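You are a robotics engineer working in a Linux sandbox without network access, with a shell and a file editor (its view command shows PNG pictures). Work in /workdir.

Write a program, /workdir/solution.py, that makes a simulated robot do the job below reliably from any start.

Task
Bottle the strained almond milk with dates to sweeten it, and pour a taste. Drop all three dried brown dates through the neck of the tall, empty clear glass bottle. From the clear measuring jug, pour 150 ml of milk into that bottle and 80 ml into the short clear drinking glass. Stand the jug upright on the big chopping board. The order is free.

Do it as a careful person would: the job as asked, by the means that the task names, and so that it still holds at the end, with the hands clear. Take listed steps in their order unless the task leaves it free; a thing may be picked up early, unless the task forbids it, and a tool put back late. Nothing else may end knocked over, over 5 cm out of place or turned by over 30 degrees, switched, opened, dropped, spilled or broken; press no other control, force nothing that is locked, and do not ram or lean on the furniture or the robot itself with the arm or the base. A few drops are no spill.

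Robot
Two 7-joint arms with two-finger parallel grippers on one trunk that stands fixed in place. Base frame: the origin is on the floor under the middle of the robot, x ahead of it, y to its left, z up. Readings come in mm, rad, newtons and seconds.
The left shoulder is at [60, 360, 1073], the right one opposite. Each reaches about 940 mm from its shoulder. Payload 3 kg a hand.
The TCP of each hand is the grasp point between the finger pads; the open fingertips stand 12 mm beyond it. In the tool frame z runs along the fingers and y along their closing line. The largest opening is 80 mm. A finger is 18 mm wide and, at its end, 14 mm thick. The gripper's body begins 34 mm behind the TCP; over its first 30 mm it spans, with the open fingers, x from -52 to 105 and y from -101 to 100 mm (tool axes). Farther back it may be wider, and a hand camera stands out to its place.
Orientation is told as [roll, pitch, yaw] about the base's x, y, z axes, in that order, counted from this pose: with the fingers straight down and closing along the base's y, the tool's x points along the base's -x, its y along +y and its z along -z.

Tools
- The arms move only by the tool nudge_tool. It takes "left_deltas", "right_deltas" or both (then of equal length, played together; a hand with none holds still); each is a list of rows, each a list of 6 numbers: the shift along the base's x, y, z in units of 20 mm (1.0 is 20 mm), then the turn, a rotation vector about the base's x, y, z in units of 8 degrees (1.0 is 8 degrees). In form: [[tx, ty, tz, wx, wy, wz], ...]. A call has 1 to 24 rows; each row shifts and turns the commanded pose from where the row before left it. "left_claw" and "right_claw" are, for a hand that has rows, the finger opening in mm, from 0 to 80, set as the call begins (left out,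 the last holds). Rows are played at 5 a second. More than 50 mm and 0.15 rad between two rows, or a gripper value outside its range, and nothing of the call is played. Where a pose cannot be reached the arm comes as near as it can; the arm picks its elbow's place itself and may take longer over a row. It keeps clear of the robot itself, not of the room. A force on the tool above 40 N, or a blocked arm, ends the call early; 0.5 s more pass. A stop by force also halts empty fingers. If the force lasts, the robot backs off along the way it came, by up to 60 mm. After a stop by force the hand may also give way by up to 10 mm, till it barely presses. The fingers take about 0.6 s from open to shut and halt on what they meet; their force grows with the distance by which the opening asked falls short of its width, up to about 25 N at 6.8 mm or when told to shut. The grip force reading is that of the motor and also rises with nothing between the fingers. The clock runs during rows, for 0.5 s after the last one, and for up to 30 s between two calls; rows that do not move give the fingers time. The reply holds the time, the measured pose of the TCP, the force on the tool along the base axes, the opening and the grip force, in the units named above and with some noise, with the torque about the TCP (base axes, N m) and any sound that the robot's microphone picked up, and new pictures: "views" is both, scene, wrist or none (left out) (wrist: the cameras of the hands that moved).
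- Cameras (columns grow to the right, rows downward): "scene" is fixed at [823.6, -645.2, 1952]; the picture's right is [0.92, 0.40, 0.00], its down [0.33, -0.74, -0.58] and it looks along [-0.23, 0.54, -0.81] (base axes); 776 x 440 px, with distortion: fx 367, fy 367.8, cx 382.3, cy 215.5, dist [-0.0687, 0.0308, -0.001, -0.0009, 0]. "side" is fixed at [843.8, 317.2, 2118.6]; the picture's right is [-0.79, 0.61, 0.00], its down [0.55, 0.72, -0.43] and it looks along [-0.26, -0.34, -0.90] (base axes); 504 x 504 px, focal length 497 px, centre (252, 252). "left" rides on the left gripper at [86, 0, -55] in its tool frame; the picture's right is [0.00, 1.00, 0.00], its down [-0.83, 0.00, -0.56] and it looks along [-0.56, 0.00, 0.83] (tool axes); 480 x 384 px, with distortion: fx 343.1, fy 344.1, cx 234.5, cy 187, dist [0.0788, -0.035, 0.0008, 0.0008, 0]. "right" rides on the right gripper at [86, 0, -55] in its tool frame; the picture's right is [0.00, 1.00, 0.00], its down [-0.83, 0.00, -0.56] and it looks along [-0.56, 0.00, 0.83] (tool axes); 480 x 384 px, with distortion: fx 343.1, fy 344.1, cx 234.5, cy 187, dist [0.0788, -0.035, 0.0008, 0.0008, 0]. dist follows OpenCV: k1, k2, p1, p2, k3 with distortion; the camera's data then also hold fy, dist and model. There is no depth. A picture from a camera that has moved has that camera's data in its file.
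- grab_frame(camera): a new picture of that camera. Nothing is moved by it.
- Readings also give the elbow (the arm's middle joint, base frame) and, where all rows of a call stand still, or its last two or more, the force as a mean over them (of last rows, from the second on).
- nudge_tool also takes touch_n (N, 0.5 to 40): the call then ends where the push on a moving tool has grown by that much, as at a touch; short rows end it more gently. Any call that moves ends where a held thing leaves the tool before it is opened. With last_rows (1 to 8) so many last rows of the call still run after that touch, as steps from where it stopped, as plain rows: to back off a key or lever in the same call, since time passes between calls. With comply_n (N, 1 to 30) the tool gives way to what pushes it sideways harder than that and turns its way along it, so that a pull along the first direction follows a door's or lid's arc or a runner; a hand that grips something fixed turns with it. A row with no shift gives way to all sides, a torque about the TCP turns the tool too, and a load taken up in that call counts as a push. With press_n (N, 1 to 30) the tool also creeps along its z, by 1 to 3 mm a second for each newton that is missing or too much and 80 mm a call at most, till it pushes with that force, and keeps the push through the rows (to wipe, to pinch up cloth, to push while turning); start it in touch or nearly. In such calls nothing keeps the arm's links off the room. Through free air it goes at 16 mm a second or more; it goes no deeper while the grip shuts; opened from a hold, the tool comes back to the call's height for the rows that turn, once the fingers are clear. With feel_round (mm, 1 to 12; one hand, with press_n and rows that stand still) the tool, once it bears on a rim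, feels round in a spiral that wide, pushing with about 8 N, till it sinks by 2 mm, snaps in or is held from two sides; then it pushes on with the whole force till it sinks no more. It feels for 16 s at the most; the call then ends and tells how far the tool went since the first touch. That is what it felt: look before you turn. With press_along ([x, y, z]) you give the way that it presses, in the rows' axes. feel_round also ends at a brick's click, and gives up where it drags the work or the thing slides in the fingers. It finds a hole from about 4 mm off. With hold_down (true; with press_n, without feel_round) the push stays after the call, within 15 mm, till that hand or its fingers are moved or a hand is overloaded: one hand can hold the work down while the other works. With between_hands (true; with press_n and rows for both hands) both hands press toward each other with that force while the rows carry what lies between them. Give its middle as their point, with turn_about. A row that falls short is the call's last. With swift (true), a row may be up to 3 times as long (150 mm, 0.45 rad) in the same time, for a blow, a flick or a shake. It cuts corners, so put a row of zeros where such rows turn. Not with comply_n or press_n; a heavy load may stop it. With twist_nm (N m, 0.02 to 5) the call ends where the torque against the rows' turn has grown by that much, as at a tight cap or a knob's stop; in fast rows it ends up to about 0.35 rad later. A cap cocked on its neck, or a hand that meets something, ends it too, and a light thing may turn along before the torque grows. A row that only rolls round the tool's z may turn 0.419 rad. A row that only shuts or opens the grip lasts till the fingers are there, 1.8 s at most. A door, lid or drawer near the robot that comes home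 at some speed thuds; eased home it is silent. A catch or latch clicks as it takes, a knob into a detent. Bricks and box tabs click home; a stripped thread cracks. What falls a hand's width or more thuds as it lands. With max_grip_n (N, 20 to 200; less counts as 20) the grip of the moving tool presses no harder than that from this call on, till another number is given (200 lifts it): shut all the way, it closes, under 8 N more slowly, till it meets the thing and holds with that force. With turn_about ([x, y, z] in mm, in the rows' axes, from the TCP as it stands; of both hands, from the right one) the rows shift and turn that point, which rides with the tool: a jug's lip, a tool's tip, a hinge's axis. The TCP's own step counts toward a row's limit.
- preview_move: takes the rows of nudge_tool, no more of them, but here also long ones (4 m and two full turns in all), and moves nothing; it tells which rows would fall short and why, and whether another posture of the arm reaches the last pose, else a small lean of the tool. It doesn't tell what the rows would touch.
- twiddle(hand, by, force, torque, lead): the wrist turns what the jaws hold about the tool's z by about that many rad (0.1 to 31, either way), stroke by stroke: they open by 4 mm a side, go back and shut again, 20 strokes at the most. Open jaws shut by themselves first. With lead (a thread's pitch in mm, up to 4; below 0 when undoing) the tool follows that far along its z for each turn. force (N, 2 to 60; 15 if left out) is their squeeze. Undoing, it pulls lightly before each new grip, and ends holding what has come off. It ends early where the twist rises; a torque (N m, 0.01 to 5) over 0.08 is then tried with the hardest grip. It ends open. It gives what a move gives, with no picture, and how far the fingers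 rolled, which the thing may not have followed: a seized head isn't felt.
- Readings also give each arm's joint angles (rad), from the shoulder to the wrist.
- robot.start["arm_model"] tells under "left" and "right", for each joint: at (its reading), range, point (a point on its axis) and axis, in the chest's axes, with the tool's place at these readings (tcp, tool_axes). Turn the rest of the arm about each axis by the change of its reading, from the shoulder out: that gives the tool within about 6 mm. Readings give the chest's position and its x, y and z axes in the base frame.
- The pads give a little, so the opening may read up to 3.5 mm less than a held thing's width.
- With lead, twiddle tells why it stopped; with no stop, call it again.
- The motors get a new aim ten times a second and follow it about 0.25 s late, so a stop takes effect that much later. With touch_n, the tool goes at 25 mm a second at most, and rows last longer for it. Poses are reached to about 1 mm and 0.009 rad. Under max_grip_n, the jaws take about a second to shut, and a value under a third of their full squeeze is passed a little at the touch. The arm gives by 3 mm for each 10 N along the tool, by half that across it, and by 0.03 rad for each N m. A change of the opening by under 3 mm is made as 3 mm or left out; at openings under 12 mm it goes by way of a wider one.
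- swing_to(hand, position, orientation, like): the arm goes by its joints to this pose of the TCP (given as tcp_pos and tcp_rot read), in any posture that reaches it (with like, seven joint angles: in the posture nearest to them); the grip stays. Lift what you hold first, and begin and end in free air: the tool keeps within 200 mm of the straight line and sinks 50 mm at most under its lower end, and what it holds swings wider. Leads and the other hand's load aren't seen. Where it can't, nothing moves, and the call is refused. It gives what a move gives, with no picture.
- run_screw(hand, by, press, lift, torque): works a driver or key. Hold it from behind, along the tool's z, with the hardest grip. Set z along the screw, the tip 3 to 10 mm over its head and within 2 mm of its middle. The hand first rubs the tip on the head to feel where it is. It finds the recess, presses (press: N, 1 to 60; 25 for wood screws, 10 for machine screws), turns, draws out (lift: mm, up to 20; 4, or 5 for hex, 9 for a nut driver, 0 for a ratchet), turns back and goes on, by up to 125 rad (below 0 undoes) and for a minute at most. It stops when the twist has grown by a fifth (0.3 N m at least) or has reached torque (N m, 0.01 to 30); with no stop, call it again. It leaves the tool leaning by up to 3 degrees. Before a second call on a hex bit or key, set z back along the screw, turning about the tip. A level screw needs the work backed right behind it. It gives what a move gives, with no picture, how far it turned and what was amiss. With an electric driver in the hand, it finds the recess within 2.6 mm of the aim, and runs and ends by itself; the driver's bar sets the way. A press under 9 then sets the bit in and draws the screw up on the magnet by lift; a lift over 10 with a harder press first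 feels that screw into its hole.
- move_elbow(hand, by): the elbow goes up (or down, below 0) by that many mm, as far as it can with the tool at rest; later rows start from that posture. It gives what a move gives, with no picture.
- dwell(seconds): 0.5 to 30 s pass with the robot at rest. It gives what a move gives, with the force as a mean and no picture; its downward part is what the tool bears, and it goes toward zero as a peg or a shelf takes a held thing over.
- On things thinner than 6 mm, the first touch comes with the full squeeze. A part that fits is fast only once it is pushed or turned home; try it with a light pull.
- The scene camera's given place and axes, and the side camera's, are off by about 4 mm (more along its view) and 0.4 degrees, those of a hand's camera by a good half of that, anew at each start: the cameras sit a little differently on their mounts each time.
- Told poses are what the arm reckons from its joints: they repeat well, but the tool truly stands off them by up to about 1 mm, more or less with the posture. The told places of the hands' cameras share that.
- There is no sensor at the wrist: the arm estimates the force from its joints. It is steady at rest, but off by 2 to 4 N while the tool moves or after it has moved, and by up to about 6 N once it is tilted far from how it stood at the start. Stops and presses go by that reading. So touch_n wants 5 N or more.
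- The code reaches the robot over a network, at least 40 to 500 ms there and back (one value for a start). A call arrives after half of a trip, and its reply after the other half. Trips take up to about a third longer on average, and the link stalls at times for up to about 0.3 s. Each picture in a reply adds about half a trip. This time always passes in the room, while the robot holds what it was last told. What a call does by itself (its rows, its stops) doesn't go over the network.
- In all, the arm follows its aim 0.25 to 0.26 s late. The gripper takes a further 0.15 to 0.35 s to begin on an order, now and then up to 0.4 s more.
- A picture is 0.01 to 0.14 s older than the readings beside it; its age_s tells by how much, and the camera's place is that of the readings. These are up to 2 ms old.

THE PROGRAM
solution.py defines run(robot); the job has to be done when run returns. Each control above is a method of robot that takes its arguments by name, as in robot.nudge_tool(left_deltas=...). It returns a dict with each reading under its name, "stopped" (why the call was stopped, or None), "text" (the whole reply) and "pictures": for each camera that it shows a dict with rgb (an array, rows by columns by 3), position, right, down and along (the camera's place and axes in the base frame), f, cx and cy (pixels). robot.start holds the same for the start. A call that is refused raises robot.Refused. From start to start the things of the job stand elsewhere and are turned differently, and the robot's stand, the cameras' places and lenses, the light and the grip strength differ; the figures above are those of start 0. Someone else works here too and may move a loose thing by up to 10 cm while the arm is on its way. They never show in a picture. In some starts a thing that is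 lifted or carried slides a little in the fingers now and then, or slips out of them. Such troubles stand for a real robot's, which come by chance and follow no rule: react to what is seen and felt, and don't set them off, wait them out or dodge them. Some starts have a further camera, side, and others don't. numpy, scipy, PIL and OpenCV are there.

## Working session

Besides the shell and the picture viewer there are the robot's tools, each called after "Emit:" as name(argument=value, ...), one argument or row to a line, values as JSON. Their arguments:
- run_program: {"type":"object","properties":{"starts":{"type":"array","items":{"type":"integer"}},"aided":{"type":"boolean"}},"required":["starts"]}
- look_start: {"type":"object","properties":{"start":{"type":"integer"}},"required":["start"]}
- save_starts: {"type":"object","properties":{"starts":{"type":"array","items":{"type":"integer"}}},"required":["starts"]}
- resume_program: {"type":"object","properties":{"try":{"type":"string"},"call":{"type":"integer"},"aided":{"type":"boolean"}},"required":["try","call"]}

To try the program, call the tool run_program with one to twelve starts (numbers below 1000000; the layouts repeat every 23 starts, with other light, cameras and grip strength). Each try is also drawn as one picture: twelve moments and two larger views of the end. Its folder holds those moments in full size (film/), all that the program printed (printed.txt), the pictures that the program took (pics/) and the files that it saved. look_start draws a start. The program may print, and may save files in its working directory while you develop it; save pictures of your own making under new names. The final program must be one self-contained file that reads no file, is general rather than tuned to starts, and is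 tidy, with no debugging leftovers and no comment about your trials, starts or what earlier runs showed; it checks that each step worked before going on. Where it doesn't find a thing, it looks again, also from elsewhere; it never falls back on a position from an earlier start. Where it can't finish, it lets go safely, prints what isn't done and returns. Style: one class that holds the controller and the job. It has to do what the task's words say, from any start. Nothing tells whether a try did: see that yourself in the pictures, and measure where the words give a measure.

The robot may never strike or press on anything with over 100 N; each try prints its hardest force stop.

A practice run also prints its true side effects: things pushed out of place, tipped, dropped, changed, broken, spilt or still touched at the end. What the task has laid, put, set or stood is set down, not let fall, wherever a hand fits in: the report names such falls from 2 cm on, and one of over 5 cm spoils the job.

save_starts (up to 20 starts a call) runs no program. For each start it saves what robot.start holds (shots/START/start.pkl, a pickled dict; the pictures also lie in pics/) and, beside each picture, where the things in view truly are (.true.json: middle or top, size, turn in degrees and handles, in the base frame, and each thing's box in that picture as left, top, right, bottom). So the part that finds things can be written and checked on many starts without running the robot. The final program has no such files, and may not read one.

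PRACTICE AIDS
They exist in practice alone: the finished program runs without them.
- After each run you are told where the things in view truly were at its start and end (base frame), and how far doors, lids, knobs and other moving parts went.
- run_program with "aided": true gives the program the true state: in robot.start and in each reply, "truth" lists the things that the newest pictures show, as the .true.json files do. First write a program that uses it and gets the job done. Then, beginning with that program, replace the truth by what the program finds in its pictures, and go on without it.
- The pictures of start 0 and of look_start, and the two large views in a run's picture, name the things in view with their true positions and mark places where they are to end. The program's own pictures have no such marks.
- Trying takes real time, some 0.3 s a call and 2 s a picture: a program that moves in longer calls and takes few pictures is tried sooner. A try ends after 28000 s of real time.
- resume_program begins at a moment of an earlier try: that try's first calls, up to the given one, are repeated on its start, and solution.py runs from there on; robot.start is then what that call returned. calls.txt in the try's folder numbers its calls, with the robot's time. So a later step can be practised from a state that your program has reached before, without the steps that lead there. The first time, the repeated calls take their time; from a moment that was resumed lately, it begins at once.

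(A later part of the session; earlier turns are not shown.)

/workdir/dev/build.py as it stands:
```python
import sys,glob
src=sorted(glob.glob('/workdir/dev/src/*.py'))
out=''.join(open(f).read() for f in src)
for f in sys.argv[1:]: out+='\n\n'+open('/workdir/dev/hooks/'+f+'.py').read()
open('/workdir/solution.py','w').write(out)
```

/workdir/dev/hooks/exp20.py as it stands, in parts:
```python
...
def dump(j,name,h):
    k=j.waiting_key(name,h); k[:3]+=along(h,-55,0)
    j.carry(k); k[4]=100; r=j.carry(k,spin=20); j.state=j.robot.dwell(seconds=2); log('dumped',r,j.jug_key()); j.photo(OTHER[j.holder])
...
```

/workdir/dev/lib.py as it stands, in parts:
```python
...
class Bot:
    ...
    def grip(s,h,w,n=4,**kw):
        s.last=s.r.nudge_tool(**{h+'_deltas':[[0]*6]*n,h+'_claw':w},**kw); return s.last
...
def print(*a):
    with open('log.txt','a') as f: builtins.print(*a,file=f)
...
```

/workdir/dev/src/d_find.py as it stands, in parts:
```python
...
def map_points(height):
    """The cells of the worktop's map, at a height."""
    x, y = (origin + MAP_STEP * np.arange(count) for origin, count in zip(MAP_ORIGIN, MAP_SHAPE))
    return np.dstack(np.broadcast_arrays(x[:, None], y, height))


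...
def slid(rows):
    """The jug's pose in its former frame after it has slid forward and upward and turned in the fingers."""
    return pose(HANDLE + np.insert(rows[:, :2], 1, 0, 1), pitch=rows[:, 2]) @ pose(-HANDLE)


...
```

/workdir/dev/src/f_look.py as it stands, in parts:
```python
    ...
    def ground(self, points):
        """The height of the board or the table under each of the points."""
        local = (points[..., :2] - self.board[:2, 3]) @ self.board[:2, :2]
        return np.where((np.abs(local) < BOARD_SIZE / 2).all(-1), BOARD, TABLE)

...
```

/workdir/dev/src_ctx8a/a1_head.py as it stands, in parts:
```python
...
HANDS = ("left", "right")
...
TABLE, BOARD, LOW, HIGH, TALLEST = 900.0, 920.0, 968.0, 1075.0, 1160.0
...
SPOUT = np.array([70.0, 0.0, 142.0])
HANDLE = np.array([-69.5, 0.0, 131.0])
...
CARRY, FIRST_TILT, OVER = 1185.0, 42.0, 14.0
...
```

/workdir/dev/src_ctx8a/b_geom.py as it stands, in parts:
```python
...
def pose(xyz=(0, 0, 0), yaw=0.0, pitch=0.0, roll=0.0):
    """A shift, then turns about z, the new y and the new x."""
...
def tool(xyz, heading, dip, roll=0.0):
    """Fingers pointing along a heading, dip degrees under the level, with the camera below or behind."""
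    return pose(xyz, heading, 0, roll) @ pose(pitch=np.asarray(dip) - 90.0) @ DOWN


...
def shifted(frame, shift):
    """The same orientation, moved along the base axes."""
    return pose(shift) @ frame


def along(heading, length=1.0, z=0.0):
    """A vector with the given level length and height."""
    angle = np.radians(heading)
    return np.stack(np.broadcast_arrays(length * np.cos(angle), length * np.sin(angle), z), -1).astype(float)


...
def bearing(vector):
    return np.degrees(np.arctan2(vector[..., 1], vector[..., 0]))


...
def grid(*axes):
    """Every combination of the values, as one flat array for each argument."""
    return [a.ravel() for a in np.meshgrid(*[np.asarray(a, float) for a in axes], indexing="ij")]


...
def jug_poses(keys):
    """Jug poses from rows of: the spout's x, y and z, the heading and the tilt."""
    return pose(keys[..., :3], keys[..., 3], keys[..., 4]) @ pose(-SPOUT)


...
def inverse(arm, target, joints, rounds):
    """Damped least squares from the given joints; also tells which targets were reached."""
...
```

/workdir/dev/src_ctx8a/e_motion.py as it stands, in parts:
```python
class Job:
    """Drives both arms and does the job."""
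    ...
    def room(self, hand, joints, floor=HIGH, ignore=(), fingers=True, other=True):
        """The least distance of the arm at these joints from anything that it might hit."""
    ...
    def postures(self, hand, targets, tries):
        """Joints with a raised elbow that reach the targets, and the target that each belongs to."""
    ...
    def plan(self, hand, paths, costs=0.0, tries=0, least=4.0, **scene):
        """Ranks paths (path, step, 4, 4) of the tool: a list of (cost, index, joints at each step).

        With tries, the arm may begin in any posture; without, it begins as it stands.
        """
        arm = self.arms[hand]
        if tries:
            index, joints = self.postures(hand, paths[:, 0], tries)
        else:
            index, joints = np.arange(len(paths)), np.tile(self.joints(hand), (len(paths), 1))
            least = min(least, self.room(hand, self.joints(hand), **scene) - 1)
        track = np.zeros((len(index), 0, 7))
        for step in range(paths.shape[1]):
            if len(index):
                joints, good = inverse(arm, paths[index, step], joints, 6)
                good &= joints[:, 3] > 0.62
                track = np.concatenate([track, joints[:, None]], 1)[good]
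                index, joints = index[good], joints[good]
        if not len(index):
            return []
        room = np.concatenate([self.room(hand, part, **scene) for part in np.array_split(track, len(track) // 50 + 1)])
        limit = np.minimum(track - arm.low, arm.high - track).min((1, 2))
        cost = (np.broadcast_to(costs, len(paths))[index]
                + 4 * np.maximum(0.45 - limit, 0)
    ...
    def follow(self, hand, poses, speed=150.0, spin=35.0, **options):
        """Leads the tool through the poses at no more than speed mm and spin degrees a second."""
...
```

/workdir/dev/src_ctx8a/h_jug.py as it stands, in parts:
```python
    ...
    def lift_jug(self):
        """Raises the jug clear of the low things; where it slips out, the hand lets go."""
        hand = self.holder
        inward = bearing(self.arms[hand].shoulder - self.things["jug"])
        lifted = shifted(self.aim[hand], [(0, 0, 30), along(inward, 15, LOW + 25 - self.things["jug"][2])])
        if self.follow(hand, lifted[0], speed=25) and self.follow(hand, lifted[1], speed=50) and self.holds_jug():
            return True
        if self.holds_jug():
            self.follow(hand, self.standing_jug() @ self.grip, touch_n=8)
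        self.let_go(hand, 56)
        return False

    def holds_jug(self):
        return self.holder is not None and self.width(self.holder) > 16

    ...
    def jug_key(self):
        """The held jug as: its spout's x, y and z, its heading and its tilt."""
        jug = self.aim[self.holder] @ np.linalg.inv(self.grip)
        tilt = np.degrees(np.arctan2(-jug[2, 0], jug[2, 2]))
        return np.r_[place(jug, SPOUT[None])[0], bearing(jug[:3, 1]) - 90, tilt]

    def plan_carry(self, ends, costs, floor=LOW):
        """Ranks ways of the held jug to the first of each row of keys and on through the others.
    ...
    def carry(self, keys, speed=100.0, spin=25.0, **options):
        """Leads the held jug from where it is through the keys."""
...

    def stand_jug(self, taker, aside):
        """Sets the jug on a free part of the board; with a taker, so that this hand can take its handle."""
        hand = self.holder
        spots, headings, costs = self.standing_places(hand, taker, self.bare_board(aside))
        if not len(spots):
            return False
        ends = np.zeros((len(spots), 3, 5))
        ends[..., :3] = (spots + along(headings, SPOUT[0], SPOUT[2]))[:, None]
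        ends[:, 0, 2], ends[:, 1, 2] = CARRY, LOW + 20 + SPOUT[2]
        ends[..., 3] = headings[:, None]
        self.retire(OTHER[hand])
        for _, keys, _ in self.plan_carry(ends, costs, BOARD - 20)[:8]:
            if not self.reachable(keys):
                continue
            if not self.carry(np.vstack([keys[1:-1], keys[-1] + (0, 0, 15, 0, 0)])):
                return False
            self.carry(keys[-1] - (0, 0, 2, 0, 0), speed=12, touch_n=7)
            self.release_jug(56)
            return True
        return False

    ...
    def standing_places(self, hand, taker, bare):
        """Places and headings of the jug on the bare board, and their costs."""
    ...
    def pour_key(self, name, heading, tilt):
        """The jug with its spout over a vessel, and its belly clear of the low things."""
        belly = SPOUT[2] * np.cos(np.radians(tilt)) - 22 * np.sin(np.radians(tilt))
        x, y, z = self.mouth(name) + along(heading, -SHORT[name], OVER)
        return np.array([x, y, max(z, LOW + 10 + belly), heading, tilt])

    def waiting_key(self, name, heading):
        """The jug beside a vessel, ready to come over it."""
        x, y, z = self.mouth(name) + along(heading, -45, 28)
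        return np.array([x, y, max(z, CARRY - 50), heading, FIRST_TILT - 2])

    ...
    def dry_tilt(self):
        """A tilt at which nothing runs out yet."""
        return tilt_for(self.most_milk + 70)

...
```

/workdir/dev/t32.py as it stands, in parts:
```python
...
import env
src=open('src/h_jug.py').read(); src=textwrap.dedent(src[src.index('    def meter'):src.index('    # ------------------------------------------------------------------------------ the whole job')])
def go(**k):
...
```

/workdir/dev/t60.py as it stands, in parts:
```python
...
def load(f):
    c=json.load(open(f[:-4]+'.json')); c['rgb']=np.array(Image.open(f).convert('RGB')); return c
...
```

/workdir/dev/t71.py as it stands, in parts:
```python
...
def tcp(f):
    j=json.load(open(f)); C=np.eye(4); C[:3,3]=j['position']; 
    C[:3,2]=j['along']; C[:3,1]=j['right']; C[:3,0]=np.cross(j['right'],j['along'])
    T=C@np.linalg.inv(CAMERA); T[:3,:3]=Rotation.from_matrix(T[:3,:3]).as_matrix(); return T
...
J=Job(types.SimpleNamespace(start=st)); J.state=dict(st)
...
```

```bash
cd /workdir/dev; cp -r src src_ctx9; python3 - <<'E'
p='src/e_motion.py'; s=open(p).read()
old=s[s.index('        With tries, the arm may begin'):s.index('        track = np.zeros((len(index), 0, 7))')]
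new='''        With tries, the arm may begin in any posture. Without, it begins as it stands, and may stay
        as near to things and as stretched as it is there.
        """
        arm, bend = self.arms[hand], 0.62
        if tries:
            index, joints = self.postures(hand, paths[:, 0], tries)
        else:
            now, _ = inverse(arm, self.aim[hand][None], self.joints(hand)[None], 6)
            index, joints = np.arange(len(paths)), np.repeat(now, len(paths), 0)
            least, bend = min(least, self.room(hand, now[0], **scene) - 2), min(bend, now[0, 3] - 0.05)
'''
s=s.replace(old,new).replace('good &= joints[:, 3] > 0.62','good &= joints[:, 3] > bend')
open(p,'w').write(s)
E
python3 build.py; cat > t73.py <<'E'
exec(open('t71.py').read().split('for seed in')[0])
s=pickle.load(open('/workdir/runs/041_start224518/state75.pkl','rb'))
J.state=s; J.aim={h:J.tcp(h) for h in HANDS}
J.grip=np.linalg.inv(jug_poses(J.waiting_key('bottle',-135.)))@J.aim['left']; print(J.grip,tool(HANDLE,0,75))
print(inverse(J.arms['left'],J.aim['left'][None],J.joints('left')[None],6))
headings = np.arange(0, 360, 15.0); name='glass'
ends = [[J.waiting_key(name, heading), J.pour_key(name, heading, J.dry_tilt()), J.pour_key(name, heading, 82)] for heading in headings]
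r=J.plan_carry(np.array(ends),np.zeros(24)); print(len(r),[(round(c,1),k[-1,3],q[:,3].min().round(2)) for c,k,q in r[:8]])
J.board=pose((758,-67,920),0)
bare=(J.ground(map_points(BOARD))==BOARD)&(np.linalg.norm(map_points(BOARD)[...,:2]-J.things['bottle'][:2],axis=-1)>45)
spots, headings, costs = J.standing_places('left', None, bare)
ends = np.zeros((len(spots), 3, 5))
ends[..., :3] = (spots + along(headings, SPOUT[0], SPOUT[2]))[:, None]
ends[:, 0, 2], ends[:, 1, 2] = CARRY, LOW + 20 + SPOUT[2]
ends[..., 3] = headings[:, None]
r=J.plan_carry(ends, costs, BOARD - 20); print(len(r),[(round(c,1),k[-1].round(),q[:,3].min().round(2)) for c,k,q in r[:4]])
E
python3 t73.py | tail -22; cat hooks/stub2.py; cat fakeall.sh; grep -n "def slid" -A12 src/d_find.py;  grep -n "def find_held_jug" -A22 src/d_find.py
```

```text
dried date [751.0, -148.0, 928.0] 90.0
glass bottle [639.0, 78.0, 1038.0] 90.0
dried date [842.0, -148.0, 927.0] 91.0
dried date [809.0, -21.0, 928.0] 90.0
measuring jug [872.0, 265.0, 972.0] -23.0
drinking glass [670.0, 233.0, 955.0] 77.0
big chopping board [758.0, -67.0, 910.0] 90.0
[[ -0.88   0.     0.47 -72.16]
 [  0.     1.     0.     1.13]
 [ -0.47   0.    -0.88 128.85]
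 [  0.     0.     0.     1.  ]] [[ -0.97   0.     0.26 -69.5 ]
 [  0.     1.     0.     0.  ]
 [ -0.26   0.    -0.97 131.  ]
 [  0.     0.     0.     1.  ]]
(array([[ 0.23,  0.68,  0.15,  0.6 , -0.29,  1.77, -2.08]]), array([ True]))
28 [(np.float64(3.8), np.float64(-105.0), np.float64(0.6)), (np.float64(3.8), np.float64(-90.0), np.float64(0.6)), (np.float64(3.9), np.float64(-120.0), np.float64(0.6)), (np.float64(3.9), np.float64(-90.0), np.float64(0.6)), (np.float64(3.9), np.float64(-135.0), np.float64(0.6)), (np.float64(3.9), np.float64(-75.0), np.float64(0.6)), (np.float64(3.9), np.float64(-105.0), np.float64(0.59)), (np.float64(4.0), np.float64(-75.0), np.float64(0.6))]
0 []
Job.view=lambda s,h,p: 1
def t_dates(s): return [np.r_[t['centre'][:2],928.,t['yaw']] for t in s.robot.truth['dried date'] if np.hypot(*(np.array(t['centre'][:2])-s.things['bottle'][:2]))>45]
def _confirm(s,name,view):
    if view is None: return False
    new=true_things(s.robot)[name]; new[2]=s.ground(new); d=np.linalg.norm(new-s.things[name]); s.note(name,new,true_jug(s.robot)[1]); return d<=6
Job.confirm=_confirm
def date_near(s,hand,date):
    d=min(t_dates(s),key=lambda d:np.linalg.norm(d[:2]-date[:2])); d[3]=date[3]+wrap(2*(d[3]-date[3]))/2; return d
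Job.date_near=date_near
Job.dates_in=lambda s,v,*_: t_dates(s)
risen=lambda *a: 1
view_of=lambda *a: 1
def find_board(v):
    b=J[0].robot.truth['big chopping board'][0]; return pose(np.r_[b['centre'][:2],920],b['yaw']),1.1
def find_funnel(v): return np.r_[J[0].robot.truth['funnel'][0]['centre'][:2],900.]
def find_vessel(views,name,spots,heading=None):
    p=true_things(J[0].robot)[name]; p[2]=J[0].ground(p); return p,true_jug(J[0].robot)[1],[.6]*len(views)
def wooden(v,t):
    L=place(np.linalg.inv(J[0].board),map_points(BOARD)); free=np.ones(MAP_SHAPE,bool)
    for (x,y,r) in ((190,182,32),(145,119,46),(3,-175,45),(-63,-135,25),(-80,-215,45),(-150,-177,50)): free&=np.hypot(L[...,0]-x,L[...,1]-y)>r
    return free*1.
walls_of=lambda *a: 1
likeness=lambda *a: [.6]
def outflow(e,t):
    a=max(e,0); return a*(1-(1+.1*t*a**(1/3))**-3)
find_held_jug=lambda v,j: (np.zeros(3),.4)
SIM=dict(jug=315.,bottle=0.,glass=0.,t=0)
def read_depth(s,name,view,e,most):
    dt=min(s.robot.t-SIM['t'],1.5); SIM['t']=s.robot.t; out=float(outflow(SIM['jug']-capacity(s.jug_key()[4]),dt)); SIM['jug']-=out; SIM[name]+=out
    d=SIM[name]/INSIDE[name][2]
    return max(d,5.5)+np.random.normal()*.4 if d>1.5 else 0.
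Job.read_depth=read_depth
export OMP_NUM_THREADS=1; cd /workdir; (python3 dev/fake.py $(seq 0 2 22) > /tmp/f0.txt 2>&1 & python3 dev/fake.py $(seq 1 2 22) > /tmp/f1.txt 2>&1; wait); cat /tmp/f0.txt /tmp/f1.txt | sort -n | cut -c1-260
174:def slid(rows):
175-    """The jug's pose in its former frame after it has slid forward and upward and turned in the fingers."""
176-    return pose(HANDLE + np.insert(rows[:, :2], 1, 0, 1), pitch=rows[:, 2]) @ pose(-HANDLE)
177-
178-
179-def find_held_jug(views, jug):
180-    """The change of pose (see slid) that fits the pictures of the held jug best, and its likeness."""
181-    def score(rows, blur=0):
182-        return (sum(likeness(view, "jug", jug @ slid(rows), blur) for view in views)
183-                - 0.0012 * (rows[:, :2] ** 2).sum(1) - 0.0002 * rows[:, 2] ** 2)
184-
185-    trials = np.transpose(grid([0, -3, 3], [0, -3, 3], np.arange(-22, 22.1, 1.0)))
186-    return climb(score, trials[score(trials, 1).argmax()], (1, 1, 0.5), 3)
179:def find_held_jug(views, jug):
180-    """The change of pose (see slid) that fits the pictures of the held jug best, and its likeness."""
181-    def score(rows, blur=0):
182-        return (sum(likeness(view, "jug", jug @ slid(rows), blur) for view in views)
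183-                - 0.0012 * (rows[:, :2] ** 2).sum(1) - 0.0002 * rows[:, 2] ** 2)
184-
185-    trials = np.transpose(grid([0, -3, 3], [0, -3, 3], np.arange(-22, 22.1, 1.0)))
186-    return climb(score, trials[score(trials, 1).argmax()], (1, 1, 0.5), 3)
187-
188-
189-# ---------------------------------------------------------------------------------- measuring milk
190-
191-HEIGHTS = np.arange(-6, 75, 0.25)
192-
193-
194-def walls_of(view, name, foot):
195-    """The log colours of a vessel's near and far wall, by HEIGHTS and in 15 upright strips."""
196-    angles = bearing(view.eye - foot) + np.linspace(-55, 55, 75)
197-    walls = [sample(view, foot + along(angles + turn, INSIDE[name][0], HEIGHTS[:, None])) for turn in (0, 180)]
198-    return np.log(np.reshape(walls, (2, len(HEIGHTS), 15, 5, 3)) + 8).mean(3)
199-
200-
201-def trace(gain, stiffness):
```

```bash
cd /workdir/dev; sed -i 's/J.board=pose((758,-67,920),0)/J.board=pose((758,-67,920),90)/' t73.py; cat >> t73.py <<'E'
print(spots[:5],headings[:5],costs[:5])
E
python3 t73.py | tail -8
cat > hooks/slide.py <<'E'

SLIDE = np.random.default_rng(int(os.environ.get("SEED", 0)))
def _refit(s, view, least):
    if least < 3 and SLIDE.random() < 0.7:
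        now = np.degrees(np.arcsin(-s.grip[2, 2]))
        change = np.array([0, 0, now - (75 + SLIDE.choice([-1, 1]) * SLIDE.uniform(8, 17))])
        for sign in (1, -1):
            g = np.linalg.inv(slid(sign * change[None])[0]) @ s.grip
            if abs(np.degrees(np.arctan2(-g[2, 2], g[0, 2])) - (now - change[2])) < 1: break
        held = s.robot.robot.held[s.holder] if hasattr(s.robot, "robot") else s.robot.held[s.holder]
        new = (held[0], np.linalg.inv(g) @ s.grip @ held[1])
        (s.robot.robot if hasattr(s.robot, "robot") else s.robot).held[s.holder] = new
        s.grip = g
Job.refit_jug = _refit
E
cat hooks/log.py hooks/trace.py | head -90
```

```text
(array([[ 0.23,  0.68,  0.15,  0.6 , -0.29,  1.77, -2.08]]), array([ True]))
28 [(np.float64(3.8), np.float64(-105.0), np.float64(0.6)), (np.float64(3.8), np.float64(-90.0), np.float64(0.6)), (np.float64(3.9), np.float64(-120.0), np.float64(0.6)), (np.float64(3.9), np.float64(-90.0), np.float64(0.6)), (np.float64(3.9), np.float64(-135.0), np.float64(0.6)), (np.float64(3.9), np.float64(-75.0), np.float64(0.6)), (np.float64(3.9), np.float64(-105.0), np.float64(0.59)), (np.float64(4.0), np.float64(-75.0), np.float64(0.6))]
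22 [(np.float64(6.4), array([ 647.,  -29., 1062.,   36.,    0.]), np.float64(0.6)), (np.float64(7.2), array([ 639.,  -51., 1062.,   11.,    0.]), np.float64(0.6)), (np.float64(7.3), array([ 654.,  -62., 1062.,   19.,    0.]), np.float64(0.6)), (np.float64(7.5), array([ 665.,  -68., 1062.,   17.,    0.]), np.float64(0.6))]
[[ 666. -138.  920.]
 [ 696.  -90.  920.]
 [ 666.  -72.  920.]
 [ 656. -148.  920.]
 [ 618.  -86.  920.]] [-30.5  -15.3   -7.17 -11.66  -6.96] [1.16 0.81 1.05 1.36 1.41]
import builtins, pickle, time as _time
BUDGET=4200
np.set_printoptions(precision=2, suppress=True, linewidth=200)
def log(*a):
    with open('log.txt','a') as f: builtins.print(*a,file=f)
class Spy:
    """robot wrapper: logs stops, keeps the truth"""
    def __init__(s,r):
        s.t0=_time.time(); s.r=r; s.start=r.start; s.Refused=r.Refused; s.n=0; s.truth={}; s.shots=[]; s.t=0; s.note(r.start); s.tag=''
    def note(s,rep):
        by={}
        for t in rep.get('truth',[]): by.setdefault(t['name'],[]).append(t)
        s.truth.update(by); s.t=rep.get('time_s',s.t)
    def __getattr__(s,name):
        f=getattr(s.r,name)
        def call(**kw):
            if s.n>520 or _time.time()-s.t0>BUDGET: raise SystemError('call budget')
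            try: rep=f(**kw)
            except s.Refused as e:
                log('   REFUSED',name,str(e)[:200]); raise
            s.n+=1; s.note(rep)
            if rep.get('stopped'): log(f'   [{s.n} t={s.t}] STOP',name,rep['stopped'])
            extra=[l for l in rep['text'].split('\n') if 'sound' in l or 'short' in l]
            if s.tag: log('   TEXT',[l for l in rep['text'].split('\n') if not l.startswith(('left_','right_','time','chest'))][:4]); s.tag=''
            if extra: log(f'   [{s.n} t={s.t}]',str(extra)[:300])
            return rep
        return call
def true_jug(spy):
    t=spy.truth['measuring jug'][0]; c=np.array(t['centre'])-along(t['yaw'],17); return np.r_[c[:2],c[2]-72],wrap(t['yaw']+180),t['tilt']
def true_things(spy):
    b=spy.truth['glass bottle'][0]['centre']; g=spy.truth['drinking glass'][0]['centre']
    return {'bottle':np.array([b[0],b[1],920.]),'glass':np.array([g[0],g[1],900.]),'jug':true_jug(spy)[0]}
J=[None]
def wrapm(name):
    f=getattr(Job,name)
    def g(s,*a,**k):
        t=_time.time(); r=f(s,*a,**k)
        log(f'[{s.robot.n} t={s.robot.t}] {name}',[x for x in a if isinstance(x,str)],'->',(round(r[0]) if name=='bring_jug' and r[0] is not None else str(r[0] if isinstance(r,tuple) else r)[:20]),'%.1fs'%(_time.time()-t)); return r
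    setattr(Job,name,g)
for n in ('pick_date','drop_date','take_jug','grasp_jug','turn_jug','lift_jug','bring_jug','stand_jug','pour'): wrapm(n)
_arr=Job.arrived
def arrived(s,hand,target):
    r=_arr(s,hand,target)
    if not r: log('   not arrived',hand,*difference(s.tcp(hand),target),s.joints(hand))
    return r
Job.arrived=arrived
_route=Job.route
def route(s,hand,goal):
    r=_route(s,hand,goal)
    if r is None: log('   no route',hand,s.joints(hand),goal)
    return r
Job.route=route
_reach=Job.reachable
def reachable(s,keys):
    r=_reach(s,keys)
    if not r: log('   preview says no',keys[-1])
    return r
Job.reachable=reachable
_fing=Job.fingers
def fingers(s,hand,w,**o):
    r=_fing(s,hand,w,**o)
    if w<20: log('   fingers',hand,w,r,s.state[hand+'_finger_force'])
    return r
Job.fingers=fingers
_conf=Job.confirm
def confirm(s,name,view):
    old=s.things[name]; r=_conf(s,name,view)
    log(f'   [{s.robot.n}] confirm',name,r,s.things[name],'shift',(s.things[name]-old)[:2],round(s.jug_heading,1) if name=='jug' else '','LOST' if name in s.lost else '')
    return r
Job.confirm=confirm
_surv=Job.survey
def survey(s):
    _surv(s); log(f'[{s.robot.n}] survey',s.board[:2,3],round(bearing(s.board[:3,0])),s.things,s.jug_heading,[d.round(1).tolist() for d in s.dates])
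Job.survey=survey
_risen=risen
def risen(*a):
    r=_risen(*a); log(f'   [{J[0].robot.n}] risen',r); return r
_f2=Job.fingers
def fingers(s,hand,w,**o):
    if w==34 and s.holds_date(hand): s.robot.tag='x'
    return _f2(s,hand,w,**o)
Job.fingers=fingers
_held=find_held_jug; HELD=[(np.zeros(3),0)]
def find_held_jug(views,jug):
    r=_held(views,jug); HELD[0]=r
    if len(views)>1: log('   held refit',r)
    return r
_rd=Job.read_depth; POUR=[]
def read_depth(s,name,view,empty,most):
    import inspect
```

```bash
cd /workdir/dev; cat > hooks/slide.py <<'E'

SLIDE = np.random.default_rng(int(os.environ.get("SEED", 0)) * 100 + int(sys.argv[1]))
def _refit(s, view, least):
    if least < 3 and SLIDE.random() < 0.75:
        dip = lambda g: np.degrees(np.arctan2(-g[2, 2], g[0, 2]))
        want = 75 + SLIDE.choice([-1, -1, 1]) * SLIDE.uniform(8, 17)
        g = min((np.linalg.inv(slid(np.array([[0, 0, k * (want - dip(s.grip))]]))[0]) @ s.grip for k in (1, -1)), key=lambda g: abs(dip(g) - want))
        held = s.robot.r.held[s.holder]
        s.robot.r.held[s.holder] = (held[0], np.linalg.inv(g) @ s.grip @ held[1])
        s.grip = g
        log('[0 ] slid False %.0f 0' % want)
Job.refit_jug = _refit
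E
python3 build.py log stub2 trace slide; time SEED=1 bash fakeall.sh
```

```text
0 143 75 cpu 6 sim 197 drops 3 noroute 0 notarr 0 take:True | bring bottle:-150 | pour bottle:None | bring glass:-45 | slid False 67 | pour glass:None | stand:True
Done: the dates and about 144 ml are in the bottle, about 77 ml in the glass, and the jug stands on the board.
Done: the dates and about 145 ml are in the bottle, about 77 ml in the glass, and the jug stands on the board.
Done: the dates and about 145 ml are in the bottle, about 77 ml in the glass, and the jug stands on the board.
Done: the dates and about 145 ml are in the bottle, about 78 ml in the glass, and the jug stands on the board.
Done: the dates and about 146 ml are in the bottle, about 77 ml in the glass, and the jug stands on the board.
Done: the dates and about 146 ml are in the bottle, about 79 ml in the glass, and the jug stands on the board.
Done: the dates and about 146 ml are in the bottle, about 80 ml in the glass, and the jug stands on the board.
Done: the dates and about 147 ml are in the bottle, about 78 ml in the glass, and the jug stands on the board.
Done: the dates and about 147 ml are in the bottle, about 78 ml in the glass, and the jug stands on the board.
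Done: the dates and about 147 ml are in the bottle, about 79 ml in the glass, and the jug stands on the board.
Done: the dates and about 147 ml are in the bottle, about 79 ml in the glass, and the jug stands on the board.
Done: the dates and about 147 ml are in the bottle, about 79 ml in the glass, and the jug stands on the board.
Done: the dates and about 148 ml are in the bottle, about 78 ml in the glass, and the jug stands on the board.
Done: the dates and about 148 ml are in the bottle, about 78 ml in the glass, and the jug stands on the board.
Done: the dates and about 148 ml are in the bottle, about 78 ml in the glass, and the jug stands on the board.
Done: the dates and about 148 ml are in the bottle, about 79 ml in the glass, and the jug stands on the board.
Done: the dates and about 148 ml are in the bottle, about 79 ml in the glass, and the jug stands on the board.
Done: the dates and about 148 ml are in the bottle, about 79 ml in the glass, and the jug stands on the board.
Done: the dates and about 148 ml are in the bottle, about 79 ml in the glass, and the jug stands on the board.
Done: the dates and about 149 ml are in the bottle, about 77 ml in the glass, and the jug stands on the board.
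Done: the dates and about 149 ml are in the bottle, about 78 ml in the glass, and the jug stands on the board.
Done: the dates and about 149 ml are in the bottle, about 79 ml in the glass, and the jug stands on the board.
Done: the dates and about 150 ml are in the bottle, about 80 ml in the glass, and the jug stands on the board.
1 147 80 cpu 5 sim 201 drops 3 noroute 0 notarr 0 take:True | bring bottle:-135 | pour bottle:None | bring glass:-45 | slid False 62 | pour glass:None | stand:True
2 147 78 cpu 5 sim 206 drops 3 noroute 0 notarr 0 take:True | bring bottle:-135 | pour bottle:None | bring glass:-150 | slid False 60 | pour glass:None | stand:True
3 148 79 cpu 6 sim 210 drops 3 noroute 0 notarr 0 take:True | bring bottle:-150 | slid False 91 | pour bottle:None | bring glass:-45 | pour glass:None | stand:True
4 148 79 cpu 5 sim 216 drops 3 noroute 0 notarr 0 take:True | bring bottle:-135 | pour bottle:None | bring glass:-150 | slid False 92 | pour glass:None | stand:True
5 148 78 cpu 6 sim 234 drops 3 noroute 0 notarr 0 take:True | bring bottle:None | pour bottle:None | bring glass:-30 | slid False 65 | pour glass:None | bring bottle:None | pour bottle:None | stand right:True | take:True | bring bottle:-75 | pour bottle:None |
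6 150 81 cpu 5 sim 215 drops 3 noroute 0 notarr 0 take:True | bring bottle:-120 | slid False 61 | pour bottle:None | bring glass:-150 | slid False 62 | pour glass:None | stand:True
7 148 78 cpu 5 sim 208 drops 3 noroute 0 notarr 0 take:True | bring bottle:-135 | slid False 87 | pour bottle:None | bring glass:-45 | slid False 88 | pour glass:None | stand:True
8 142 77 cpu 6 sim 207 drops 3 noroute 0 notarr 0 take:True | bring bottle:-150 | pour bottle:None | bring glass:-45 | slid False 60 | pour glass:None | stand:True
9 148 78 cpu 6 sim 208 drops 3 noroute 0 notarr 0 take:True | bring bottle:-135 | slid False 86 | pour bottle:None | bring glass:-45 | slid False 62 | pour glass:None | stand:True
10 146 79 cpu 6 sim 205 drops 3 noroute 0 notarr 0 take:True | bring bottle:-150 | slid False 58 | pour bottle:None | bring glass:-60 | slid False 86 | pour glass:None | stand:True
11 149 78 cpu 6 sim 200 drops 3 noroute 0 notarr 0 take:True | bring bottle:-135 | slid False 67 | pour bottle:None | bring glass:-45 | slid False 60 | pour glass:None | stand:True
12 149 79 cpu 6 sim 225 drops 3 noroute 0 notarr 0 turn left:None | take:True | bring bottle:-135 | pour bottle:None | bring glass:-75 | pour glass:None | stand:True
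13 149 79 cpu 6 sim 211 drops 3 noroute 0 notarr 0 take:True | bring bottle:-150 | slid False 87 | pour bottle:None | bring glass:-30 | pour glass:None | stand:True
14 143 78 cpu 5 sim 235 drops 3 noroute 0 notarr 0 turn left:None | take:True | bring bottle:-150 | slid False 87 | pour bottle:None | bring glass:-150 | slid False 61 | pour glass:None | stand:True
15 148 78 cpu 6 sim 237 drops 3 noroute 0 notarr 1 turn left:None | take:True | bring bottle:-105 | pour bottle:None | bring glass:-75 | slid False 92 | pour glass:None | stand:True
16 148 78 cpu 6 sim 206 drops 3 noroute 0 notarr 0 take:True | bring bottle:-135 | slid False 89 | pour bottle:None | bring glass:-15 | slid False 59 | pour glass:None | stand:True
17 150 80 cpu 6 sim 234 drops 3 noroute 0 notarr 0 turn left:None | take:True | bring bottle:-135 | pour bottle:None | bring glass:-45 | slid False 63 | pour glass:None | stand:True
18 146 78 cpu 6 sim 209 drops 3 noroute 0 notarr 0 take:True | bring bottle:-135 | slid False 62 | pour bottle:None | bring glass:-30 | slid False 58 | pour glass:None | stand:True
19 145 79 cpu 6 sim 209 drops 3 noroute 0 notarr 0 take:True | bring bottle:-150 | slid False 89 | pour bottle:None | bring glass:-150 | slid False 87 | pour glass:None | stand:True
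20 144 79 cpu 7 sim 223 drops 3 noroute 0 notarr 0 take:True | bring bottle:-105 | slid False 91 | pour bottle:None | bring glass:-45 | slid False 64 | pour glass:None | stand:True | pick_date:None
21 146 78 cpu 6 sim 208 drops 3 noroute 0 notarr 0 take:True | bring bottle:-150 | slid False 65 | pour bottle:None | bring glass:-60 | slid False 66 | pour glass:None | stand:True
22 147 79 cpu 6 sim 238 drops 3 noroute 0 notarr 0 turn left:None | take:True | bring bottle:-150 | slid False 62 | pour bottle:None | bring glass:-30 | slid False 88 | pour glass:None | stand:True
real	1m8.539s
user	2m10.976s
sys	0m0.441s
```

```bash
cd /workdir/dev; sed -e 's/SLIDE.random() < 0.75/True/; s/SLIDE.choice(\[-1, -1, 1\]) \* SLIDE.uniform(8, 17)/-SLIDE.uniform(12, 18)/' hooks/slide.py > hooks/slide2.py; python3 build.py log stub2 trace slide2; for j in 0 1; do JIT=$j SEED=2 bash fakeall.sh | grep -v "^Done" | sed 's/ | slid False [0-9]*//g; s/pour \(bottle\|glass\):None/p/g; s/cpu.*drops/drops/' | grep -v "noroute 0 notarr 0 \(turn left:None | \)\?take:True | bring bottle:-\?[0-9]* | p | bring glass:-\?[0-9]* | p | stand:True$"; echo; done
```

```text
Not done: 3 of the dates not seen to arrive in the bottle; 80 ml not seen in the glass, which holds about 0; the jug is not standing on the board
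Trouble: there is no way to set the jug down
Trouble: there is no way to set the jug down
2 145 0 drops 0 noroute 0 notarr 0 take:True | bring bottle:-135 | p | bring glass:None | p | bring glass:None | p | stand right:False | stand right:False | stand right:False | stand:False
5 146 78 drops 3 noroute 0 notarr 0 take:True | bring bottle:None | p | bring glass:-30 | p | bring bottle:None | p | stand right:True | take:True | bring bottle:-75 | po
14 149 78 drops 3 noroute 0 notarr 1 turn left:None | take:True | bring bottle:-150 | p | bring glass:-75 | p | stand:True
15 147 79 drops 3 noroute 0 notarr 1 turn left:None | take:True | bring bottle:-105 | p | bring glass:-75 | p | stand:True | pick_date:None | pick_date:None

Not done: 1 of the dates not seen to arrive in the bottle
Not done: 1 of the dates not seen to arrive in the bottle
Not done: 3 of the dates not seen to arrive in the bottle; 150 ml not seen in the bottle, which holds about 0
Not done: 3 of the dates not seen to arrive in the bottle; 80 ml not seen in the glass, which holds about 0; the jug is not standing on the board
Trouble: the milk can't be served
Trouble: there is no way to set the jug down
Trouble: there is no way to set the jug down
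2 149 0 drops 0 noroute 0 notarr 0 take:True | bring bottle:-135 | p | bring glass:None | p | bring glass:None | p | stand right:False | stand right:False | stand right:False | stand:Fals
5 143 77 drops 3 noroute 0 notarr 0 take:True | bring bottle:None | p | bring glass:-30 | p | bring bottle:None | p | stand right:True | take:True | bring bottle:-75 | po
6 0 79 drops 0 noroute 0 notarr 0 take:True | bring bottle:None | p | bring glass:-45 | p | bring bottle:None | p | stand right:True | take:True | bring bottle:None | p | 
14 148 79 drops 2 noroute 0 notarr 0 turn left:None | take:True | bring bottle:-135 | p | bring glass:-150 | p | stand:True | pick_date:None | pick_date:None | pick_date:None | pick_da
20 146 79 drops 2 noroute 0 notarr 0 take:True | bring bottle:-150 | p | bring glass:-45 | p | stand:True | pick_date:None | pick_date:None | pick_date:None | pick_date:None | pick_dat
```

```bash
cd /workdir/dev; cat > hooks/dump.py <<'E'

_pc=Job.plan_carry
def plan_carry(s,ends,costs,floor=LOW):
    r=_pc(s,ends,costs,floor)
    if not r:
        h=s.holder; print('EMPTY',s.jug_key(),s.joints(h),s.room(h,s.joints(h),floor=floor,other=False),s.things)
        pickle.dump(({k:v for k,v in s.__dict__.items() if k!='robot'},ends,costs,floor),open('/tmp/empty_%d.pkl'%len(glob.glob('/tmp/empty_*')),'wb'))
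    return r
Job.plan_carry=plan_carry
E
rm -f /tmp/empty_*; python3 build.py log stub2 trace slide2 dump; cd ..; OMP_NUM_THREADS=1 SEED=2 python3 dev/fake.py 0 2 | cut -c1-330; ls /tmp/empty_*
```

```text
Done: the dates and about 150 ml are in the bottle, about 78 ml in the glass, and the jug stands on the board.
0 148 78 cpu 6 sim 206 drops 3 noroute 0 notarr 0 take:True | bring bottle:-150 | slid False 59 | pour bottle:None | bring glass:-60 | slid False 59 | pour glass:None | stand:True
EMPTY [ 623.82  -23.18 1184.   -135.     40.  ] [ 0.48  0.75  0.09  0.46 -0.29  1.86 -1.9 ] 33.14616317224024 {'bottle': array([592., -55., 920.]), 'jug': array([721., 173., 900.]), 'glass': array([586., 187., 900.]), 'funnel': array([555., 318., 900.])}
EMPTY [ 623.82  -23.18 1184.   -135.     40.  ] [ 0.48  0.75  0.09  0.46 -0.29  1.86 -1.9 ] 33.14616317224024 {'bottle': array([592., -55., 920.]), 'jug': array([721., 173., 900.]), 'glass': array([586., 187., 900.]), 'funnel': array([555., 318., 900.])}
EMPTY [ 623.82  -23.18 1184.   -135.     40.  ] [ 0.48  0.75  0.09  0.46 -0.29  1.86 -1.9 ] 33.14616317224024 {'bottle': array([592., -55., 920.]), 'jug': array([721., 173., 900.]), 'glass': array([586., 187., 900.]), 'funnel': array([555., 318., 900.])}
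EMPTY [ 623.82  -23.18 1184.   -135.     40.  ] [ 0.48  0.75  0.09  0.46 -0.29  1.86 -1.9 ] 33.14616317224024 {'bottle': array([592., -55., 920.]), 'jug': array([721., 173., 900.]), 'glass': array([586., 187., 900.]), 'funnel': array([555., 318., 900.])}
EMPTY [ 623.82  -23.18 1184.   -135.     40.  ] [ 0.48  0.75  0.09  0.46 -0.29  1.86 -1.9 ] 33.14616317224024 {'bottle': array([592., -55., 920.]), 'jug': array([721., 173., 900.]), 'glass': array([586., 187., 900.]), 'funnel': array([555., 318., 900.])}
EMPTY [ 623.82  -23.18 1184.   -135.     40.  ] [ 0.48  0.75  0.09  0.46 -0.29  1.86 -1.9 ] 33.14616317224024 {'bottle': array([592., -55., 920.]), 'jug': array([721., 173., 900.]), 'glass': array([586., 187., 900.]), 'funnel': array([555., 318., 900.])}
Trouble: there is no way to set the jug down
EMPTY [ 623.82  -23.18 1184.   -135.     40.  ] [ 0.48  0.75  0.09  0.46 -0.29  1.86 -1.9 ] 33.14616317224024 {'bottle': array([592., -55., 920.]), 'jug': array([721., 173., 900.]), 'glass': array([586., 187., 900.]), 'funnel': array([555., 318., 900.])}
EMPTY [ 623.82  -23.18 1184.   -135.     40.  ] [ 0.48  0.75  0.09  0.46 -0.29  1.86 -1.9 ] 33.14616317224024 {'bottle': array([592., -55., 920.]), 'jug': array([721., 173., 900.]), 'glass': array([586., 187., 900.]), 'funnel': array([555., 318., 900.])}
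EMPTY [ 623.82  -23.18 1184.   -135.     40.  ] [ 0.48  0.75  0.09  0.46 -0.29  1.86 -1.9 ] 33.14616317224024 {'bottle': array([592., -55., 920.]), 'jug': array([721., 173., 900.]), 'glass': array([586., 187., 900.]), 'funnel': array([555., 318., 900.])}
EMPTY [ 623.82  -23.18 1184.   -135.     40.  ] [ 0.48  0.75  0.09  0.46 -0.29  1.86 -1.9 ] 33.14616317224024 {'bottle': array([592., -55., 920.]), 'jug': array([721., 173., 900.]), 'glass': array([586., 187., 900.]), 'funnel': array([555., 318., 900.])}
Trouble: there is no way to set the jug down
Not done: 3 of the dates not seen to arrive in the bottle; 80 ml not seen in the glass, which holds about 0; the jug is not standing on the board
2 146 0 cpu 3 sim 99 drops 0 noroute 0 notarr 0 take:True | bring bottle:-135 | slid False 63 | pour bottle:None | bring glass:None | pour glass:None | bring glass:None | pour glass:None | stand right:False | stand right:False | stand right:False | stand:False | stand:False | stand:False
/tmp/empty_0.pkl
/tmp/empty_1.pkl
/tmp/empty_2.pkl
/tmp/empty_3.pkl
/tmp/empty_4.pkl
/tmp/empty_5.pkl
/tmp/empty_6.pkl
/tmp/empty_7.pkl
/tmp/empty_8.pkl
/tmp/empty_9.pkl
```

```bash
cd /workdir/dev; python3 - <<'E'
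p='src/h_jug.py'; s=open(p).read()
s=s.replace('''    def stand_jug(self, taker, aside):''','''    def draw_jug_in(self):
        """Brings the held jug nearer where the arm is almost stretched, so that it has room to turn it."""
        hand = self.holder
        if self.holds_jug() and self.joints(hand)[3] < 0.8:
            turn, length, lift = grid(np.arange(-75, 76, 25), [30, 60, 100], [0, 30])
            toward = bearing(self.arms[hand].shoulder - self.aim[hand][:3, 3])
            paths = shifted(self.aim[hand], along(toward + turn, length, lift)[:, None] * [[0.33], [0.67], [1]])
            for _, index, _ in self.plan(hand, paths, (100 - length) / 50, floor=LOW)[:1]:
                self.follow(hand, paths[index, -1], speed=60)

    def stand_jug(self, taker, aside):''')
s=s.replace('''        if self.holds_jug():
            self.carry(waiting)
''','''        if self.holds_jug():
            self.carry(waiting)
            self.draw_jug_in()
''')
open(p,'w').write(s)
E
cat >> hooks/slide2.py <<'E'
_dj=Job.draw_jug_in
def _d(s):
    q=s.joints(s.holder)[3]; _dj(s)
    if q<0.8: log('[0 ] drawn False %.2f>%.2f 0'%(q,s.joints(s.holder)[3]))
Job.draw_jug_in=_d
E
python3 build.py log stub2 trace slide2; for j in 0 2; do JIT=$j SEED=2 bash fakeall.sh | grep -v "^Done" | sed 's/ | slid False [0-9]*//g; s/pour \(bottle\|glass\):None/p/g; s/cpu.*drops/drops/' | grep -v "noroute 0 notarr 0 \(turn left:None | \)\?take:True | bring bottle:-\?[0-9]* | p | bring glass:-\?[0-9]* | p | stand:True$"; echo; done
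```

```text
0 149 79 drops 3 noroute 0 notarr 0 take:True | bring bottle:-150 | drawn False 0.56>1.40 | p | bring glass:-60 | p | stand:True
Not done: 3 of the dates not seen to arrive in the bottle; 80 ml not seen in the glass, which holds about 0; the jug is not standing on the board
Trouble: there is no way to set the jug down
Trouble: there is no way to set the jug down
2 151 78 drops 3 noroute 0 notarr 0 take:True | bring bottle:-135 | drawn False 0.46>1.43 | p | bring glass:-30 | p | stand:True
3 148 78 drops 3 noroute 0 notarr 0 take:True | bring bottle:-150 | drawn False 0.65>1.41 | p | bring glass:-45 | p | stand:True
4 150 78 drops 3 noroute 0 notarr 0 take:True | bring bottle:-135 | drawn False 0.74>1.43 | p | bring glass:-105 | p | stand:True
5 145 78 drops 3 noroute 0 notarr 0 take:True | bring bottle:None | p | bring glass:-30 | p | bring bottle:None | p | stand right:True | take:True | bring bottle:-75 | po
6 148 78 drops 3 noroute 0 notarr 0 take:True | bring bottle:-120 | drawn False 0.79>1.48 | p | bring glass:-120 | p | stand:True
14 147 0 drops 0 noroute 0 notarr 2 turn left:None | take:True | bring bottle:-150 | drawn False 0.27>0.40 | p | bring glass:-90 | p | bring glass:None | p | stand right:False | stand rig
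15 149 79 drops 3 noroute 0 notarr 1 turn left:None | take:True | bring bottle:-105 | p | bring glass:-75 | p | stand:True | pick_date:None | pick_date:None
21 143 79 drops 3 noroute 0 notarr 1 take:True | bring bottle:-150 | drawn False 0.47>0.73 | p | bring glass:-60 | p | stand:True
22 148 78 drops 3 noroute 0 notarr 0 turn left:None | take:True | bring bottle:-150 | drawn False 0.73>1.43 | p | bring glass:-135 | p | stand:True

Not done: 3 of the dates not seen to arrive in the bottle
Not done: 3 of the dates not seen to arrive in the bottle; 150 ml not seen in the bottle, which holds about 0
Not done: 3 of the dates not seen to arrive in the bottle; 150 ml not seen in the bottle, which holds about 0
Not done: 3 of the dates not seen to arrive in the bottle; 150 ml not seen in the bottle, which holds about 0
Not done: 3 of the dates not seen to arrive in the bottle; 150 ml not seen in the bottle, which holds about 0; 80 ml not seen in the glass, which holds about 0; the jug is not standing on the board
Not done: 3 of the dates not seen to arrive in the bottle; 80 ml not seen in the glass, which holds about 0; the jug is not standing on the board
Trouble: the jug can't be taken by its handle
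Trouble: the milk can't be served
Trouble: the milk can't be served
Trouble: the milk can't be served
Trouble: there is no way to set the jug down
Trouble: there is no way to set the jug down
Trouble: there is no way to set the jug down
Trouble: there is no way to set the jug down
2 145 77 drops 3 noroute 0 notarr 0 take:True | bring bottle:None | p | bring glass:-45 | p | bring bottle:None | p | stand right:True | take:True | bring bottle:-45 | po
5 148 78 drops 3 noroute 0 notarr 0 take:True | bring bottle:None | p | bring glass:-30 | p | bring bottle:None | p | stand right:True | take:True | bring bottle:-75 | po
6 0 79 drops 0 noroute 0 notarr 0 take:True | bring bottle:None | p | bring glass:30 | p | bring bottle:None | p | stand right:True | take:True | bring bottle:None | p | b
11 146 78 drops 3 noroute 0 notarr 1 take:True | bring bottle:None | p | bring glass:-30 | p | bring bottle:None | p | stand right:True | take:True | bring bottle:120 | d
14 148 79 drops 3 noroute 0 notarr 1 turn left:None | take:True | bring bottle:-150 | drawn False 0.48>1.39 | p | bring glass:-90 | p | stand:True
15 0 79 drops 0 noroute 0 notarr 0 turn left:None | take:True | bring bottle:None | p | bring glass:-75 | p | bring bottle:None | p | stand right:True | take:True | bring bottle:None | p
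17 143 79 drops 3 noroute 0 notarr 0 turn left:None | turn left:None | take:True | bring bottle:-135 | drawn False 0.80>1.45 | p | bring glass:-60 | p | stand:True
19 151 0 drops 0 noroute 0 notarr 0 take:True | bring bottle:-135 | drawn False 0.45>0.23 | p | bring glass:None | p | bring glass:None | p | stand right:False | stand right:False | stand
20 0 78 drops 0 noroute 0 notarr 0 take:True | bring bottle:None | p | bring glass:-45 | p | bring bottle:None | p | stand right:True | take:True | bring bottle:None | p |
21 149 78 drops 0 noroute 0 notarr 0 take:True | bring bottle:None | p | bring glass:-60 | p | bring bottle:None | p | stand right:True | take:True | bring bottle:None | p
22 0 0 drops 0 noroute 0 notarr 0 turn left:None | turn left:None | turn left:None | turn left:None | turn left:None | turn left:None | turn left:None | turn left:None | turn left:None | turn left:None | take:False
```

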